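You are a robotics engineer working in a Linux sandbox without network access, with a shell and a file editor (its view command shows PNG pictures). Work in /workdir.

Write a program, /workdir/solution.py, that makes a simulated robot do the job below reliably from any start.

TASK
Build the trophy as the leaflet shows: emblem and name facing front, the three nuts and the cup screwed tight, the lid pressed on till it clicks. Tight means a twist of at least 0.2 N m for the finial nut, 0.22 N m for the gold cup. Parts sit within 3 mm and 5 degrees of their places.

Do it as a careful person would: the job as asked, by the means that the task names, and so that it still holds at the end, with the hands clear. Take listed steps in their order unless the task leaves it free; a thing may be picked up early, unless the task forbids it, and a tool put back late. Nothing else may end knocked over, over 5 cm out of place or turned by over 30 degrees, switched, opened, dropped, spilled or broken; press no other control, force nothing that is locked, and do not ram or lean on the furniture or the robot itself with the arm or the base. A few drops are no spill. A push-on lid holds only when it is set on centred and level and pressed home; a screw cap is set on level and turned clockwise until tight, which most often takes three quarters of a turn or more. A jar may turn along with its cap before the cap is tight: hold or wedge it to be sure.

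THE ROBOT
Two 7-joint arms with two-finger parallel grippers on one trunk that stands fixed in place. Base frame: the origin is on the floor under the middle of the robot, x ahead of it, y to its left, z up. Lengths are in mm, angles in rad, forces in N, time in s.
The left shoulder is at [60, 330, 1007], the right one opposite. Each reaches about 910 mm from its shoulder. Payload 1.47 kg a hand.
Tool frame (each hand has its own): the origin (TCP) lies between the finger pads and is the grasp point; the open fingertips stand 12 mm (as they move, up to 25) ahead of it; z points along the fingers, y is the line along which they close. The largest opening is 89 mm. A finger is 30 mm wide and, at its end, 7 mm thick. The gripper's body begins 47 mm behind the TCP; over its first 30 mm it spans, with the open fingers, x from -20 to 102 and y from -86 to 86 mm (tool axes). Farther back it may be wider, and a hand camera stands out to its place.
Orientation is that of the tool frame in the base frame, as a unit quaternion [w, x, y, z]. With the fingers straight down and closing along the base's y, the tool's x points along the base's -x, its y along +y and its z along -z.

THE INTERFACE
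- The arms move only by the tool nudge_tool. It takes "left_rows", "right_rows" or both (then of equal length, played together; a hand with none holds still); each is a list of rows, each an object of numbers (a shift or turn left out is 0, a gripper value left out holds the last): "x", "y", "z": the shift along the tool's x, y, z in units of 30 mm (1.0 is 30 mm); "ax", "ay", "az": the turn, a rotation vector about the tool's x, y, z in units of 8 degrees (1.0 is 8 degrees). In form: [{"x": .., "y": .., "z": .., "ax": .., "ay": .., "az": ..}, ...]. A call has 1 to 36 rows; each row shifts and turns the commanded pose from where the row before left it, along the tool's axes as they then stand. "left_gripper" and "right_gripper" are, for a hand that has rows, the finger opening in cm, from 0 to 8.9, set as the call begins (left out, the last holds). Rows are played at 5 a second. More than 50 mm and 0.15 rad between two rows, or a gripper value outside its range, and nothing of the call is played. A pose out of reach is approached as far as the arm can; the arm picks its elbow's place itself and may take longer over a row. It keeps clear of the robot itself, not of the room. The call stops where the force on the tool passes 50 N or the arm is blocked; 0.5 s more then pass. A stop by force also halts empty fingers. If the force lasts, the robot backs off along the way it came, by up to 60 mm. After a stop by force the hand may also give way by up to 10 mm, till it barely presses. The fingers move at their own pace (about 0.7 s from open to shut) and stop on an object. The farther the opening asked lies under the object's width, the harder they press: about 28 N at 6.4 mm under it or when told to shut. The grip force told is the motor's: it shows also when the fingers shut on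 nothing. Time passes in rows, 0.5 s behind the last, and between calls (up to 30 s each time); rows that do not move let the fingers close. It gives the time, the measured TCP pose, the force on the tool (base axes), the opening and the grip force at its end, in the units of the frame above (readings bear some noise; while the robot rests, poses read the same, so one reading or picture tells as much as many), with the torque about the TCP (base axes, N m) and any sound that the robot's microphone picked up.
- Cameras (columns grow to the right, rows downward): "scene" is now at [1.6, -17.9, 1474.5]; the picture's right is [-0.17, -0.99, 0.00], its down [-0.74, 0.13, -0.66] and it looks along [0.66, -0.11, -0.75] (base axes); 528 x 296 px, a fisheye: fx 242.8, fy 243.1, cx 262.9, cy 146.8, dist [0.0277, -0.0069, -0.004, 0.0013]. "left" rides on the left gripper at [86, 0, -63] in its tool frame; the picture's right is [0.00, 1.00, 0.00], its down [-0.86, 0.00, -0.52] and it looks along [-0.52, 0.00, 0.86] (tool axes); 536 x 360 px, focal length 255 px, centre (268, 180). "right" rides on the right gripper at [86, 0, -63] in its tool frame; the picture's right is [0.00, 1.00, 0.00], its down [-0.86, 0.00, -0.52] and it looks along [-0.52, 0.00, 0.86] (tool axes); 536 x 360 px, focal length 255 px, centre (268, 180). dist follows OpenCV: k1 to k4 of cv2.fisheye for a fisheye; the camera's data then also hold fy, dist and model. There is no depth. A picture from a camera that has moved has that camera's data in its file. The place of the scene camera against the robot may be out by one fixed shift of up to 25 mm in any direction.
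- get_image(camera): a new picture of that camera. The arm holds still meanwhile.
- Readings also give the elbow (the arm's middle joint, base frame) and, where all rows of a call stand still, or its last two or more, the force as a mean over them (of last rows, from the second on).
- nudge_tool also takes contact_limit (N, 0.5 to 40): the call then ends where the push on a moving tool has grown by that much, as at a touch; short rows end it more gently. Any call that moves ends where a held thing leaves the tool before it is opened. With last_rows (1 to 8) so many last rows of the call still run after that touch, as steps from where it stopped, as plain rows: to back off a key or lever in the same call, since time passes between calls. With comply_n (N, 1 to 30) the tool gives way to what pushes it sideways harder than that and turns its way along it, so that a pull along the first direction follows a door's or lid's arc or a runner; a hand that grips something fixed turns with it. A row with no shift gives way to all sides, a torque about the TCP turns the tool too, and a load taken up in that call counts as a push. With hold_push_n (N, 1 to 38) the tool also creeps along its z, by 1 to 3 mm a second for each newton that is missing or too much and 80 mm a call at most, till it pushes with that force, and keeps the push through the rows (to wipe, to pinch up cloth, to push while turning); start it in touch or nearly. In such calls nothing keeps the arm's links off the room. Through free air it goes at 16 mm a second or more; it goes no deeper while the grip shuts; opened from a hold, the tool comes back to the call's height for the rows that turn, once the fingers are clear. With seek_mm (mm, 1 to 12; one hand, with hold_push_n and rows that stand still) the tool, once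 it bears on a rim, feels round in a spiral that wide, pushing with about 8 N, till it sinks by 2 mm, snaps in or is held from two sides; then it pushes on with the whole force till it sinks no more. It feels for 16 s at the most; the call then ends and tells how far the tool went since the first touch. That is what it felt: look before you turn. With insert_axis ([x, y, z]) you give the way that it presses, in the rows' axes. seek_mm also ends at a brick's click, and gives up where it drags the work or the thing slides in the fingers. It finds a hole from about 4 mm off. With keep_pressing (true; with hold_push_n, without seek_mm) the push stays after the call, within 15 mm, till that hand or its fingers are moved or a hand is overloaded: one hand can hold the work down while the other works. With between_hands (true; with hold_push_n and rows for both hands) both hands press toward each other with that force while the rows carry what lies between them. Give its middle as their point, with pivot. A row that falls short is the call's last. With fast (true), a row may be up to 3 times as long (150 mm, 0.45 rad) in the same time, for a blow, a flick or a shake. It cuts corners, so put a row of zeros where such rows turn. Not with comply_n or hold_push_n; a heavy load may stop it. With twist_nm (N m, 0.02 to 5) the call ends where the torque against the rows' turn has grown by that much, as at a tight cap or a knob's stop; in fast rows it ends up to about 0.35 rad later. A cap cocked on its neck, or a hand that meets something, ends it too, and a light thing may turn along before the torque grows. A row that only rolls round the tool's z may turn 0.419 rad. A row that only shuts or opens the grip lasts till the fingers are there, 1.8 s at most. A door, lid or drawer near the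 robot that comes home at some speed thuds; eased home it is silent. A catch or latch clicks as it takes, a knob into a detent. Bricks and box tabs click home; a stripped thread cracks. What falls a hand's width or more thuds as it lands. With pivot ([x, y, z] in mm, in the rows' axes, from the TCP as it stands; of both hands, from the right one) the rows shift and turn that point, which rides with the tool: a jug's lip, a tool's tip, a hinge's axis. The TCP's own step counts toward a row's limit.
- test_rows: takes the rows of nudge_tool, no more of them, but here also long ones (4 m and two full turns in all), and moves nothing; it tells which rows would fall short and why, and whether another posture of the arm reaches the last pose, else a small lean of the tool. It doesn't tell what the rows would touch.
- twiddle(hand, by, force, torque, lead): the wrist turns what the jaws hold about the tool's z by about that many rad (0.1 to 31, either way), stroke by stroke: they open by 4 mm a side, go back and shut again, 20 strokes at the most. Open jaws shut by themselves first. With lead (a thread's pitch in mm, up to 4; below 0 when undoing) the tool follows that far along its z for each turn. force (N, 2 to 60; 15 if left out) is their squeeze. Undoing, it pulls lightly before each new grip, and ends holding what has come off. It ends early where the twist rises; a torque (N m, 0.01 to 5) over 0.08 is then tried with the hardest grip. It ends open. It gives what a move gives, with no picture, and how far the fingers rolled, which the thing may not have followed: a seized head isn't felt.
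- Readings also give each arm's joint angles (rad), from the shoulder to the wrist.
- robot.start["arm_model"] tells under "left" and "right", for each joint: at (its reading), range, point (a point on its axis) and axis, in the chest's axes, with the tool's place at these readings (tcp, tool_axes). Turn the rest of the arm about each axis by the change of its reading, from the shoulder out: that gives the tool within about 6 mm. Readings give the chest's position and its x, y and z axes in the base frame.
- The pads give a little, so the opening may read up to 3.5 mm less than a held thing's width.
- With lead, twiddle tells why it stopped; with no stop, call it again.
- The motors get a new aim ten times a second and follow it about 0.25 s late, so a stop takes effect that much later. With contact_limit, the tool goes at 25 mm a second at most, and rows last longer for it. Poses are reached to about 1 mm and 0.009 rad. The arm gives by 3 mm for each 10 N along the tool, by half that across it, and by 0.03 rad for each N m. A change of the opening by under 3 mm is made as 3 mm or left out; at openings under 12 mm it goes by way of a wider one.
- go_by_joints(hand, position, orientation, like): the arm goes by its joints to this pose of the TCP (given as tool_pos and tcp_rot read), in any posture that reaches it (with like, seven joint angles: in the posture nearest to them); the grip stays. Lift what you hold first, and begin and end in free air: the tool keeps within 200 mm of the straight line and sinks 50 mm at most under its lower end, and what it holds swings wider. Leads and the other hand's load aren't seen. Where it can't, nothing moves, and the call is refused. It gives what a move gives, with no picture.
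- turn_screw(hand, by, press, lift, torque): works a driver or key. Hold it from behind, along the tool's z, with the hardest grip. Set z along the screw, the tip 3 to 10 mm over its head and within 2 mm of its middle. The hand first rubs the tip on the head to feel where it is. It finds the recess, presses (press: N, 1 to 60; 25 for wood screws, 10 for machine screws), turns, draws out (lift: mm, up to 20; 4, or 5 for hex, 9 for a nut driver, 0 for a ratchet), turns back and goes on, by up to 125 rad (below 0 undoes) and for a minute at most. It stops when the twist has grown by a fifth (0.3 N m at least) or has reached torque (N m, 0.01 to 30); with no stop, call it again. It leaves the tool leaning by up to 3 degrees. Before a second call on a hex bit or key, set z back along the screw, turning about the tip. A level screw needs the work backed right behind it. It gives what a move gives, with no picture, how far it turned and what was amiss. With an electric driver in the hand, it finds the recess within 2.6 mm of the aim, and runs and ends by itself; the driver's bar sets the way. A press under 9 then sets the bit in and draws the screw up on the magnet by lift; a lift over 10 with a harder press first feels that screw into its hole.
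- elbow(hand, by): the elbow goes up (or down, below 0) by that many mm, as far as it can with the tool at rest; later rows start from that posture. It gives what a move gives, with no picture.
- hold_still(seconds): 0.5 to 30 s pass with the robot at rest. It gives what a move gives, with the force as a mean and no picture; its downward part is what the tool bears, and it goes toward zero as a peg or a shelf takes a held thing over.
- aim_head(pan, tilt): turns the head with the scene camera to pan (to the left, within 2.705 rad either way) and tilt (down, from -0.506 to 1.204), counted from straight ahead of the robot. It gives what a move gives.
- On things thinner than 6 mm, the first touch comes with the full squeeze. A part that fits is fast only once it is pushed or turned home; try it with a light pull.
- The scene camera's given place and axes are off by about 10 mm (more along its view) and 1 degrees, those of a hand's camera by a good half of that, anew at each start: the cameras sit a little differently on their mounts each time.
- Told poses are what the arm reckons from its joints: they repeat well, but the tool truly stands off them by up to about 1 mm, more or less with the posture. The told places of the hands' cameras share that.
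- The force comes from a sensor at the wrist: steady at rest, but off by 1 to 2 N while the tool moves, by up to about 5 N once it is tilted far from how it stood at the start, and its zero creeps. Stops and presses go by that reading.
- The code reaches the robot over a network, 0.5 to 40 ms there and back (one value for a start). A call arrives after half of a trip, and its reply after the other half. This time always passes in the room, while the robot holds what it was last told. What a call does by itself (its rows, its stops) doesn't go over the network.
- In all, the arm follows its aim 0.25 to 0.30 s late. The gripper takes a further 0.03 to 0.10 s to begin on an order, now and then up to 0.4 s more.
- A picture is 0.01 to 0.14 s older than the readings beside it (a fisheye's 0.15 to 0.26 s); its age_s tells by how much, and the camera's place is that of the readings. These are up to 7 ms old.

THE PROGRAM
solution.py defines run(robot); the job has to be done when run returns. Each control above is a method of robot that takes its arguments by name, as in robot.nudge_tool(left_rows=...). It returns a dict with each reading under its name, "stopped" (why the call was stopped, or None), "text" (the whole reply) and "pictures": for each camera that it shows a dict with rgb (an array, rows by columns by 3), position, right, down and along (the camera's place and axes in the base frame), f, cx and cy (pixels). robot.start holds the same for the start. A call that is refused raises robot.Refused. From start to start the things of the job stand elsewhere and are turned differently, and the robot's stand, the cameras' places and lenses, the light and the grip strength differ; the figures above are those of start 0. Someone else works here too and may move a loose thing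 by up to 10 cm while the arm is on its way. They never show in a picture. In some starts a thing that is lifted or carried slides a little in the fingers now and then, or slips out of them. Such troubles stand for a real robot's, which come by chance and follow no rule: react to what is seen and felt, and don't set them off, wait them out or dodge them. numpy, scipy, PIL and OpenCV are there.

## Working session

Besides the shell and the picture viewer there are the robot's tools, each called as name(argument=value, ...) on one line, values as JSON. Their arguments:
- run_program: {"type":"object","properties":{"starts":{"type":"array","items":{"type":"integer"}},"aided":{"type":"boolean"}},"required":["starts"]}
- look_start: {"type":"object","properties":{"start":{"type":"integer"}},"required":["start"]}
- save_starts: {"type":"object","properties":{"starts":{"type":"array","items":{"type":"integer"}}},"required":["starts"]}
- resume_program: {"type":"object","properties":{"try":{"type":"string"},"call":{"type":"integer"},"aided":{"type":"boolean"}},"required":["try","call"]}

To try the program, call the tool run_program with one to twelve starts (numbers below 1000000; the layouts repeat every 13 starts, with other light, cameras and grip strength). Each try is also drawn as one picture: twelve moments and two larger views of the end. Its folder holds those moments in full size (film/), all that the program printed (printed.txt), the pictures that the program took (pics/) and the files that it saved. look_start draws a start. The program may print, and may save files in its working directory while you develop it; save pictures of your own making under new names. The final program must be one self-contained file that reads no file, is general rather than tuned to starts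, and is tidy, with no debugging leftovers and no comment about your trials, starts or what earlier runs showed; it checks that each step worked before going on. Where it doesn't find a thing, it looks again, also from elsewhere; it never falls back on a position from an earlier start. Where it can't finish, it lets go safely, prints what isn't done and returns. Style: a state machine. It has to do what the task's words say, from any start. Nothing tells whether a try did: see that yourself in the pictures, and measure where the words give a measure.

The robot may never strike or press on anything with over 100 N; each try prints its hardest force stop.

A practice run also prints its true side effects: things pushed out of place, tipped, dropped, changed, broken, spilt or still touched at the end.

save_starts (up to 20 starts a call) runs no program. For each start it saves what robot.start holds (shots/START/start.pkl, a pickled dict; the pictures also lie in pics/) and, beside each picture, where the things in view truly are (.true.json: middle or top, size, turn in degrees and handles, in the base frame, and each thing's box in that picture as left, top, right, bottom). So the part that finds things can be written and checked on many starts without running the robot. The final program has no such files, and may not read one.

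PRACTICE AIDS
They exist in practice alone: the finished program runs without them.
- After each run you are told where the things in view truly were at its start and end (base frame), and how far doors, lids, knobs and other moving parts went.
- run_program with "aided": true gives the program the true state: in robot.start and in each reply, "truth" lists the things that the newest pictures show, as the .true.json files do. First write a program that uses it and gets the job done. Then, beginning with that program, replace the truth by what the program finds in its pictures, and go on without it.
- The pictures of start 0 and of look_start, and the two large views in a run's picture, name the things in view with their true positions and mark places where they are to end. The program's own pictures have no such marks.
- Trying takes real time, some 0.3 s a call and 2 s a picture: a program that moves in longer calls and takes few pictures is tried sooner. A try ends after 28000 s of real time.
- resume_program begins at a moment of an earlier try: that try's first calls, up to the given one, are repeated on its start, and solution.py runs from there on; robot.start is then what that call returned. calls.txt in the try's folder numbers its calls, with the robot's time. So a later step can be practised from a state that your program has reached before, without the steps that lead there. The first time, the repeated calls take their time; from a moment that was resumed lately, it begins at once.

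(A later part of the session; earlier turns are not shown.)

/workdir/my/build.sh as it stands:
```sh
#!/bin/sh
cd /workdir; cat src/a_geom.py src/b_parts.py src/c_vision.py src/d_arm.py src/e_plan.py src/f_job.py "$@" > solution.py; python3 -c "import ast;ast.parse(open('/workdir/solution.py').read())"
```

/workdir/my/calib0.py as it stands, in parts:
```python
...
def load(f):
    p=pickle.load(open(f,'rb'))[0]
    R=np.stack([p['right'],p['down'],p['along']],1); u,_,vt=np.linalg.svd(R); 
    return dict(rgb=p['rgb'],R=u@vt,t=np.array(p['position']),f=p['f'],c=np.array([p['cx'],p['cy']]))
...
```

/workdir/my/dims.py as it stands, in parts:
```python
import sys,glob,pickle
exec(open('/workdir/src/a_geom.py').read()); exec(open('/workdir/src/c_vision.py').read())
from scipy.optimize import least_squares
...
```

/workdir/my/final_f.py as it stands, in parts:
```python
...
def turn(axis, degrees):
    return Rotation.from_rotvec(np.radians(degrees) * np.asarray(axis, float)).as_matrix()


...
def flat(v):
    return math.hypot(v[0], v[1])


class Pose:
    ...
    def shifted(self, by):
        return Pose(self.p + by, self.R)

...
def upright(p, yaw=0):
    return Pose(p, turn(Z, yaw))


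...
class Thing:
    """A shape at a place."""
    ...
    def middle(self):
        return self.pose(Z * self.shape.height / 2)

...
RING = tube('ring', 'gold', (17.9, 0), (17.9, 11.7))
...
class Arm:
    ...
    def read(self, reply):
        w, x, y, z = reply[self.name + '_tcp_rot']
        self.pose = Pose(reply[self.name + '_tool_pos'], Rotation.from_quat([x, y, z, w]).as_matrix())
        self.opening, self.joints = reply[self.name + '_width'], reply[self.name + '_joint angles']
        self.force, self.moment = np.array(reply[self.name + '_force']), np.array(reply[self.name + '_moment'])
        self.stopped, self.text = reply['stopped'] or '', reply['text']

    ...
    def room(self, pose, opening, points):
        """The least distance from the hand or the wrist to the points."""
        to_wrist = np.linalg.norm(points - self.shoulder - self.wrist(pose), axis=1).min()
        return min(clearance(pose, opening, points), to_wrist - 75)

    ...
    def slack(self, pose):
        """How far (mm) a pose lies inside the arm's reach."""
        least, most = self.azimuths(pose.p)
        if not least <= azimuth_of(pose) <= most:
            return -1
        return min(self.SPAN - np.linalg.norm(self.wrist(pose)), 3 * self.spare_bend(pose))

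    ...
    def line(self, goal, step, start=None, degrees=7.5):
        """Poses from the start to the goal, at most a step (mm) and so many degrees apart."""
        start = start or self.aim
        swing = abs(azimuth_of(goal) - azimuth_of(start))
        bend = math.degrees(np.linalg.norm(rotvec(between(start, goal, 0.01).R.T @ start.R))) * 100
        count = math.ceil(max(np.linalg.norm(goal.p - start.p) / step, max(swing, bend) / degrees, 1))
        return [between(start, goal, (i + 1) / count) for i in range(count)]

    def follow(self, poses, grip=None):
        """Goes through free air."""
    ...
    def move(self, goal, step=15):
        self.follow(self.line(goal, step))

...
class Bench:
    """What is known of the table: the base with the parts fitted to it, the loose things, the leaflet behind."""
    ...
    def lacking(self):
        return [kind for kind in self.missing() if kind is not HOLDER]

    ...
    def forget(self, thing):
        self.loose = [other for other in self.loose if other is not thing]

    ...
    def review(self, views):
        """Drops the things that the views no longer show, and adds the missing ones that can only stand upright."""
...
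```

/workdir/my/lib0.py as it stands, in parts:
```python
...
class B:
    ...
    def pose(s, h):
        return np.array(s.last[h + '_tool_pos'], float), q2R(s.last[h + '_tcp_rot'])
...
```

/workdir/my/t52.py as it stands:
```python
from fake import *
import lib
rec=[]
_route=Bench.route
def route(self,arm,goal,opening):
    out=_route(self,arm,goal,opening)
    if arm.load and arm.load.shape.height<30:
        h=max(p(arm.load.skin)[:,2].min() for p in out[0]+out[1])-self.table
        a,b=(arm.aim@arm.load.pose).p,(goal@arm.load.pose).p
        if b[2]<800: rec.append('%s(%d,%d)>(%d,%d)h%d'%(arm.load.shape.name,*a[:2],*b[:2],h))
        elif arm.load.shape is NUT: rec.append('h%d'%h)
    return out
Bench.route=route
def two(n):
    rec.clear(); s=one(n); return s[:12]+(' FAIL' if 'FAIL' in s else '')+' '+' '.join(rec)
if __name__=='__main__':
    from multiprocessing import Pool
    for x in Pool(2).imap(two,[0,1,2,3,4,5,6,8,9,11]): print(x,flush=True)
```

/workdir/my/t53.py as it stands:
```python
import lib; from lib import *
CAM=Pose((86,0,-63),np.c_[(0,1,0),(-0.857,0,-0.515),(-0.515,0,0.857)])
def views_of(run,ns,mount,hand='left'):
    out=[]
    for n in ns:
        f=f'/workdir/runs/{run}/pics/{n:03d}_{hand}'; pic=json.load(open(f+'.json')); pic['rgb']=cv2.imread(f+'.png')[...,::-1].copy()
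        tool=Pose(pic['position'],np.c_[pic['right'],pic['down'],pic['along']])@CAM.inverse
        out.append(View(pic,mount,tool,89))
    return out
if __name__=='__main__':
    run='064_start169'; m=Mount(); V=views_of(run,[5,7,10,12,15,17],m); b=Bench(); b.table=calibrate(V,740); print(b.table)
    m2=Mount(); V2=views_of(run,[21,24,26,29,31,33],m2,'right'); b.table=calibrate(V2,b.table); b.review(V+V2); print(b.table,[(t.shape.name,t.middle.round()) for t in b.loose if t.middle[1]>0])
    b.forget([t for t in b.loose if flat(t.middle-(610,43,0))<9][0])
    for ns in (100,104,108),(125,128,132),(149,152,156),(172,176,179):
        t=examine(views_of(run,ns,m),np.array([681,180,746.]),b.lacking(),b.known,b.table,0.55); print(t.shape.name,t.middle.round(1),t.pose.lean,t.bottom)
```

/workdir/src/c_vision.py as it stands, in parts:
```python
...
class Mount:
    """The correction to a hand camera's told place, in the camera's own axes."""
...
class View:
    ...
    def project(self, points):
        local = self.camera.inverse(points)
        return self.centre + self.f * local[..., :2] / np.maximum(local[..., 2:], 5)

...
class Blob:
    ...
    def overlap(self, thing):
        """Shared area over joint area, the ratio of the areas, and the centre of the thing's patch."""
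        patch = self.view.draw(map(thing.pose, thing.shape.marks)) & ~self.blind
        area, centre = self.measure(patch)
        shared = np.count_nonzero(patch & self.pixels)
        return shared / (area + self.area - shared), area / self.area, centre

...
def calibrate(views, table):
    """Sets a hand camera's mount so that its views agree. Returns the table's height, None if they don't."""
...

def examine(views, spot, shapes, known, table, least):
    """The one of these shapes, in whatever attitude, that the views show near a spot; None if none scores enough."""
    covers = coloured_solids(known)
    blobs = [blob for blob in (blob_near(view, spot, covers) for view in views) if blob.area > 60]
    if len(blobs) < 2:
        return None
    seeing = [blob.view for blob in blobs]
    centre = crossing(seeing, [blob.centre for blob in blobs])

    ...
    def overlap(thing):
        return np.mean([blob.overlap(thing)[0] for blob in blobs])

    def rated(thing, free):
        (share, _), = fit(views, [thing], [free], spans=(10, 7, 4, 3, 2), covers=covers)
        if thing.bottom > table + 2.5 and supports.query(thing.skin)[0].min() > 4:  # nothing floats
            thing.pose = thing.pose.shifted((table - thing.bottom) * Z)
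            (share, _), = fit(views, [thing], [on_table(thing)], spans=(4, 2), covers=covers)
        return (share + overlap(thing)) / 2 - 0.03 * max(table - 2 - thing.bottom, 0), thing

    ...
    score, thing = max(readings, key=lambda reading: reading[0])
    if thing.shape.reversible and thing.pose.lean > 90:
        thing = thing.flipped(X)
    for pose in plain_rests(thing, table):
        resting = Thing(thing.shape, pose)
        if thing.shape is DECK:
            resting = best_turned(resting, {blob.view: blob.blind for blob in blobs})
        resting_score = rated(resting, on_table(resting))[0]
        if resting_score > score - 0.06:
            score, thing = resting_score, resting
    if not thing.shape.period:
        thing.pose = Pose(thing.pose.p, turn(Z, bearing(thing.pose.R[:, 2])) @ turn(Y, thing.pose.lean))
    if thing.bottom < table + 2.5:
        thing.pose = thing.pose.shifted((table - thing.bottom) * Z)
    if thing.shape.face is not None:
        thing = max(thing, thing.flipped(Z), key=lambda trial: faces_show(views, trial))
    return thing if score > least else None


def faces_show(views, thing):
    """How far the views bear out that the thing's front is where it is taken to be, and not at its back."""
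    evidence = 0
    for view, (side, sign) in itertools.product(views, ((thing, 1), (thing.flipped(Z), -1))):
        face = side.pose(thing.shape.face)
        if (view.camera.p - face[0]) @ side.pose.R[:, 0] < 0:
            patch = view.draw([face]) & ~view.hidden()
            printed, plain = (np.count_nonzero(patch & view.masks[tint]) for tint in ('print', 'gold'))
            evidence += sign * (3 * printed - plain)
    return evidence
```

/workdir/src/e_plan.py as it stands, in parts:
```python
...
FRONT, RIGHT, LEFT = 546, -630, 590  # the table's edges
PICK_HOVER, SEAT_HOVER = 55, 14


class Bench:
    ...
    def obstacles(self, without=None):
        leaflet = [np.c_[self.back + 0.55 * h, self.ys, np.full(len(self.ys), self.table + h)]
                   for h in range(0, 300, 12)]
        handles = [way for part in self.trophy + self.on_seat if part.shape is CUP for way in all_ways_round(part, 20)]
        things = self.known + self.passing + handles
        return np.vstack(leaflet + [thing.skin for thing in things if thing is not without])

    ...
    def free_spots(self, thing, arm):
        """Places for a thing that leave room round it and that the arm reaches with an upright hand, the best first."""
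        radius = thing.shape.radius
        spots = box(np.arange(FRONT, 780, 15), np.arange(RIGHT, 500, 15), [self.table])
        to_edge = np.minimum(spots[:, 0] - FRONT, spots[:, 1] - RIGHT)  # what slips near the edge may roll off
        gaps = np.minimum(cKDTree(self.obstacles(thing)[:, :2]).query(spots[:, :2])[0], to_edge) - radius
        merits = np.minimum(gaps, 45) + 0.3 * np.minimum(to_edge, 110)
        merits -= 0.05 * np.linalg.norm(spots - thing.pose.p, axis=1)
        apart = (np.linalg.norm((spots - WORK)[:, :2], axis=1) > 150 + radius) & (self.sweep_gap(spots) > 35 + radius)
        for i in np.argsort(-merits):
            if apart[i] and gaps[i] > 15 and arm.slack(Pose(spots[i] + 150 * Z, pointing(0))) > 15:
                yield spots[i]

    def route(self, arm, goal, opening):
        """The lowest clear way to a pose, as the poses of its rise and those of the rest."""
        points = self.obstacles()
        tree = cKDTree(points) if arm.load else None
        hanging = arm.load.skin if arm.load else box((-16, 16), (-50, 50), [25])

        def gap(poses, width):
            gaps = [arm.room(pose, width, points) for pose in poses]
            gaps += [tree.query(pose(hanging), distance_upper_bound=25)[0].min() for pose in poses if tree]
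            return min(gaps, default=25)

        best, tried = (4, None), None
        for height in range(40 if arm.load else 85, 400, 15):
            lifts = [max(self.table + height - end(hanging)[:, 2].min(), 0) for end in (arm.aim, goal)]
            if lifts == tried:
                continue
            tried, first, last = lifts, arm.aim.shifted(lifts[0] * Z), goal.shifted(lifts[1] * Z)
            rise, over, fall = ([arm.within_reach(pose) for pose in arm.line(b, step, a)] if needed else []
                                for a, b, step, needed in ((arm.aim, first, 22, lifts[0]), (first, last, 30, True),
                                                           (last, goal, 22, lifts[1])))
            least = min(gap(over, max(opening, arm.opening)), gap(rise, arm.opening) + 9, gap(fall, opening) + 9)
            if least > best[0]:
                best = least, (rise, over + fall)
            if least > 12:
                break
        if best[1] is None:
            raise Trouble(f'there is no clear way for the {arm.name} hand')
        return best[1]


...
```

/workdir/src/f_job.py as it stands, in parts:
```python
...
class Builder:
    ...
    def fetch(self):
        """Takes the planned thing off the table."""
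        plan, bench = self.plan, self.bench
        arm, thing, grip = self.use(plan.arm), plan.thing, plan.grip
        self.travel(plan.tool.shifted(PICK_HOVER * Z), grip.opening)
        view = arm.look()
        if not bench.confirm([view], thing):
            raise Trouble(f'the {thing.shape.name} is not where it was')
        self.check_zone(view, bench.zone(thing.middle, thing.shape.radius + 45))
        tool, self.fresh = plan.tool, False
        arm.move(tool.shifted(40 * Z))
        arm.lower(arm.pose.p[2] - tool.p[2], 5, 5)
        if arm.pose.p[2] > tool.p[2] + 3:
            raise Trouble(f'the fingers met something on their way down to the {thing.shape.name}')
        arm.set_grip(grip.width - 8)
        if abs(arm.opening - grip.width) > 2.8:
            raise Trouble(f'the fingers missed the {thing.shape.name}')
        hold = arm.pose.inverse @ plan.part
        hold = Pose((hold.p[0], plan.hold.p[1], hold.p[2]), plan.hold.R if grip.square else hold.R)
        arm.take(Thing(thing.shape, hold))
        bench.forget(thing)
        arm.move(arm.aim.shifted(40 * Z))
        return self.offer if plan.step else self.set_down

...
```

```bash
cd /workdir/my && cat > t54.py <<'E'
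from t53 import *
import inspect,re
src=open('/workdir/src/c_vision.py').read(); a=src.index('def examine'); b_=src.index('def faces_show')
exec(src[a:b_].replace("        return (share + overlap","        if thing.pose.lean<8: print('   ',thing.middle.round(1),round(thing.pose.lean,1),round(share,2),round(overlap(thing),2))\n        return (share + overlap"))
run='064_start169'; m=Mount(); V=views_of(run,[5,7,10,12,15,17],m); b=Bench(); b.table=calibrate(V,740)
m2=Mount(); V2=views_of(run,[21,24,26,29,31,33],m2,'right'); b.table=calibrate(V2,b.table); b.review(V+V2)
b.forget([t for t in b.loose if flat(t.middle-(610,43,0))<9][0]); ims=[]
for ns in (100,104,108),(172,176,179):
    W=views_of(run,ns,m); t=examine(W,np.array([681,180,746.]),b.lacking(),b.known,b.table,0.55); print(t.shape.name,t.middle.round(1),t.pose.lean,t.bottom)
    for v,n in zip(W,ns):
        im=cv2.imread(f'/workdir/runs/{run}/pics/{n:03d}_left.png'); c=v.project(t.middle[None])[0].astype(int); im=cv2.resize(im[c[1]-50:c[1]+50,c[0]-50:c[0]+50],None,fx=2,fy=2)
        for q in v.project(upright((681,180.5,740))(RING.points)): cv2.circle(im,tuple(((q-c+50.5)*2).astype(int).tolist()),0,(255,0,255))
        ims.append(im)
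cv2.imwrite('v.png',np.hstack(ims))
E
python3 t54.py
```

```text
    [680.6 180.  744.1] 4.1 0.95 0.91
    [680.6 180.  744.1] 4.6 0.94 0.91
    [680.6 180.  744.1] 3.7 0.94 0.91
    [680.6 180.  744.1] 4.1 0.95 0.91
    [680.6 180.  744. ] 4.9 0.94 0.91
    [681.  180.1 745.8] 0.0 0.72 0.89
ring [680.6 180.  747.1] 4.089427748225281 740.0
    [680.1 180.5 744.5] 3.4 0.95 0.91
    [680.  180.4 744.5] 1.2 0.96 0.91
    [680.  180.5 744.5] 3.9 0.94 0.91
    [680.1 180.4 744.5] 2.5 0.95 0.91
    [680.  180.4 744.5] 2.4 0.95 0.91
    [680.1 180.5 744.4] 3.9 0.94 0.91
    [680.2 180.4 745.8] 0.0 0.73 0.9
ring [680.  180.4 746.2] 1.2251757931280276 740.0
```

View /workdir/my/v.png

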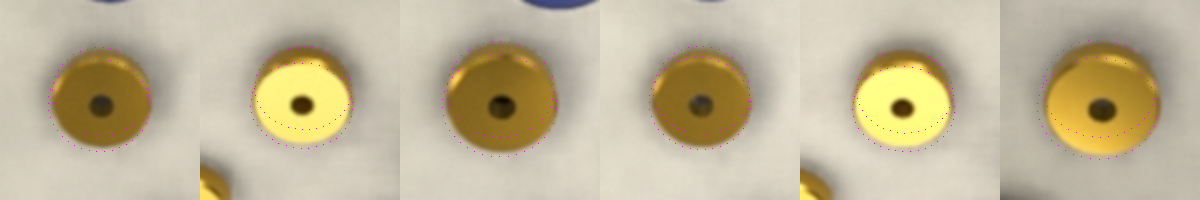

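```bash
cd /workdir && python3 - <<'E'
p='src/c_vision.py'; s=open(p).read()
s=s.replace('''        if resting_score > score - 0.06:
            score, thing = resting_score, resting
''','''        if abs(pose.lean - thing.pose.lean) < 9 and np.linalg.norm(resting.middle - thing.middle) < 3.5:
            score, thing = max(score, resting_score), resting  # the cameras cannot tell the two apart
        elif resting_score > score - 0.06:
            score, thing = resting_score, resting
''')
open(p,'w').write(s)
p='src/e_plan.py'; s=open(p).read()
s=s.replace('''        to_edge = np.minimum(spots[:, 0] - FRONT, spots[:, 1] - RIGHT)  # what slips near the edge may roll off
''','''        to_edge = np.minimum(spots[:, 0] - FRONT, spots[:, 1] - RIGHT)
''').replace("np.minimum(to_edge, 110)","np.minimum(to_edge, BRINK)")
s=s.replace("PICK_HOVER, SEAT_HOVER = 55, 14\n","BRINK = 125  # a part that falls nearer than this to an edge may well roll off the table\nPICK_HOVER, SEAT_HOVER = 55, 14\n")
s=s.replace('''    def route(self, arm, goal, opening):''','''    def off_the_brink(self, arm, start):
        """The pose to which a held part can be drawn back from the table's front edge on a clear, level way."""
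        points, best = self.obstacles(), start
        tree = cKDTree(points)

        def clear(pose):
            part = Thing(arm.load.shape, pose @ arm.load.pose)
            return (part.middle[0] < FRONT + BRINK and min(arm.slack(pose), arm.slack(pose.shifted(100 * Z))) > 5
                    and min(arm.room(pose, arm.opening, points), tree.query(part.skin)[0].min()) > 10)

        for angle in 0, -25, 25, -50, 50:
            way = (start.shifted(distance * turn(Z, angle) @ X) for distance in range(8, BRINK, 8))
            best = max([best, *itertools.takewhile(clear, way)], key=lambda p: p.p[0] - 0.3 * flat(p.p - start.p))
        return best

    def route(self, arm, goal, opening):''')
open(p,'w').write(s)
p='src/f_job.py'; s=open(p).read()
s=s.replace('''        arm.move(arm.aim.shifted(40 * Z))
        return self.offer''','''        low = arm.aim.shifted(15 * Z)
        back = bench.off_the_brink(arm, low)
        arm.follow([low] + arm.line(back, 20, low) + arm.line(back.shifted(25 * Z), 15, back))
        return self.offer''')
s=s.replace('"""Takes the planned thing off the table."""','"""Takes the planned thing, and draws it back from the table\'s edge before it lifts it high."""')
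open(p,'w').write(s)
E
awk 'length>120' src/*.py; cd my; python3 t53.py | tail -4; sed -i "s/elif arm.load.shape is NUT: rec.append('h%d'%h)/else: rec.append('%s%d'%(arm.load.shape.name[0],a[0]))/" t52.py; python3 t52.py; cd ..; ls runs/064_start174/pics | grep json | tr '\n' ' ' | sed 's/.json//g;s/ight//g;s/eft//g' | cut -c600-1100
```

```text
ring [681.  180.1 745.8] 0.0 740.0
ring [681.1 179.8 745.9] 0.0 740.0
ring [680.1 179.7 745.8] 0.0 740.0
ring [680.2 180.4 745.8] 0.0 740.0
0 calls 436  nut(641,-182)>(681,-465)h55 nut(661,-153)>(651,-525)h55 ring(618,42)>(681,180)h85 r667 r666 r680 r735 r687 r670 n663 n680 n666 s668 c675
1 calls 422  ring(666,161)>(696,480)h55 nut(660,-154)>(681,-480)h55 r661 r696 r685 r666 r746 r696 n668 n664 n680 s665 c667
2 calls 407  ring(622,59)>(696,240)h55 nut(670,-145)>(696,-345)h55 r694 r668 r596 r670 r696 r667 n615 n667 n695 s668 c670
3 calls 435  nut(660,-145)>(666,-510)h55 ring(613,39)>(696,180)h85 nut(616,-45)>(681,-330)h85 r665 r669 r665 r696 r664 r669 n667 n680 n665 s667 c742
4 calls 405  nut(643,-141)>(681,-360)h55 r664 r667 r686 r710 r669 r743 n665 n680 n665 s665 c669
5 calls 421  nut(668,-179)>(696,-330)h55 ring(618,38)>(696,465)h85 nut(669,-164)>(666,-510)h55 r668 r672 r669 r669 r667 r696 n666 n695 n665 s668 c665
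6 calls 407  nut(659,-155)>(651,-270)h55 ring(616,22)>(681,120)h85 r639 r680 r638 r681 r666 r725 n667 n718 n668 s727 c670
8 calls 408  ring(617,45)>(681,480)h85 nut(622,-64)>(651,-315)h85 r669 r656 r648 r702 r691 r681 n667 n666 n665 s668 c669
9 calls 441  nut(668,-162)>(666,-345)h55 nut(664,-199)>(681,-450)h55 nut(617,-40)>(636,-225)h55 ring(619,19)>(696,405)h85 r630 r656 r665 r702 r669 r695 n666 n681 n668 s667 c668
11 calls 422 nut(622,-52)>(681,-480)h85 nut(629,-121)>(651,-345)h55 ring(615,13)>(681,480)h85 r653 r670 r607 r698 r666 r681 n667 n666 n680 s670 c666
43_l 445_l 447_l 449_l 454_r 456_r 458_r 460_r 462_r 464_r 467_l 470_l 472_l 475_r 477_r 509_r 511_r 548_r 550_r 552_r 554_r 556_r 558_r 560_r 563_l 565_l 567_l 569_l 571_l 573_l 575_l 578_l 580_l 582_l 584_l 586_l 588_l 590_l 592_l 594_l 596_l 598_l 601_r 603_r 605_r 607_r 609_r 611_r 615_l 617_l 619_l 621_l 623_l 625_l 627_l 629_l 631_l 634_r 636_r 638_r 640_r 642_r 644_r 647_l 650_l 652_l 654_l 656_l 658_l 660_l 662_l 664_l 666_l 668_l 670_l 673_r 675_r 677_r 679_r 681_r 683_r 686_l 688_l 691_
```

```bash
cd /workdir && cat my/build.sh && my/build.sh && cp solution.py my/final_g.py && wc -l solution.py && awk 'length>120' solution.py | head; diff my/final_f.py my/final_g.py; python3 -m pyflakes solution.py 2>&1 | head
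```

```text
#!/bin/sh
cd /workdir; cat src/a_geom.py src/b_parts.py src/c_vision.py src/d_arm.py src/e_plan.py src/f_job.py "$@" > solution.py; python3 -c "import ast;ast.parse(open('/workdir/solution.py').read())"
2103 solution.py
704c704,706
<         if resting_score > score - 0.06:
---
>         if abs(pose.lean - thing.pose.lean) < 9 and np.linalg.norm(resting.middle - thing.middle) < 3.5:
>             score, thing = max(score, resting_score), resting  # the cameras cannot tell the two apart
>         elif resting_score > score - 0.06:
1077a1080
> BRINK = 125  # a part that falls nearer than this to an edge may well roll off the table
1255c1258
<         to_edge = np.minimum(spots[:, 0] - FRONT, spots[:, 1] - RIGHT)  # what slips near the edge may roll off
---
>         to_edge = np.minimum(spots[:, 0] - FRONT, spots[:, 1] - RIGHT)
1257c1260
<         merits = np.minimum(gaps, 45) + 0.3 * np.minimum(to_edge, 110)
---
>         merits = np.minimum(gaps, 45) + 0.3 * np.minimum(to_edge, BRINK)
1263a1267,1281
>     def off_the_brink(self, arm, start):
>         """The pose to which a held part can be drawn back from the table's front edge on a clear, level way."""
>         points, best = self.obstacles(), start
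>         tree = cKDTree(points)
> 
>         def clear(pose):
>             part = Thing(arm.load.shape, pose @ arm.load.pose)
>             return (part.middle[0] < FRONT + BRINK and min(arm.slack(pose), arm.slack(pose.shifted(100 * Z))) > 5
>                     and min(arm.room(pose, arm.opening, points), tree.query(part.skin)[0].min()) > 10)
> 
>         for angle in 0, -25, 25, -50, 50:
>             way = (start.shifted(distance * turn(Z, angle) @ X) for distance in range(8, BRINK, 8))
>             best = max([best, *itertools.takewhile(clear, way)], key=lambda p: p.p[0] - 0.3 * flat(p.p - start.p))
>         return best
> 
1803c1821
<         """Takes the planned thing off the table."""
---
>         """Takes the planned thing, and draws it back from the table's edge before it lifts it high."""
1823c1841,1843
<         arm.move(arm.aim.shifted(40 * Z))
---
>         low = arm.aim.shifted(15 * Z)
>         back = bench.off_the_brink(arm, low)
>         arm.follow([low] + arm.line(back, 20, low) + arm.line(back.shifted(25 * Z), 15, back))
python3.13: No module named pyflakes
```

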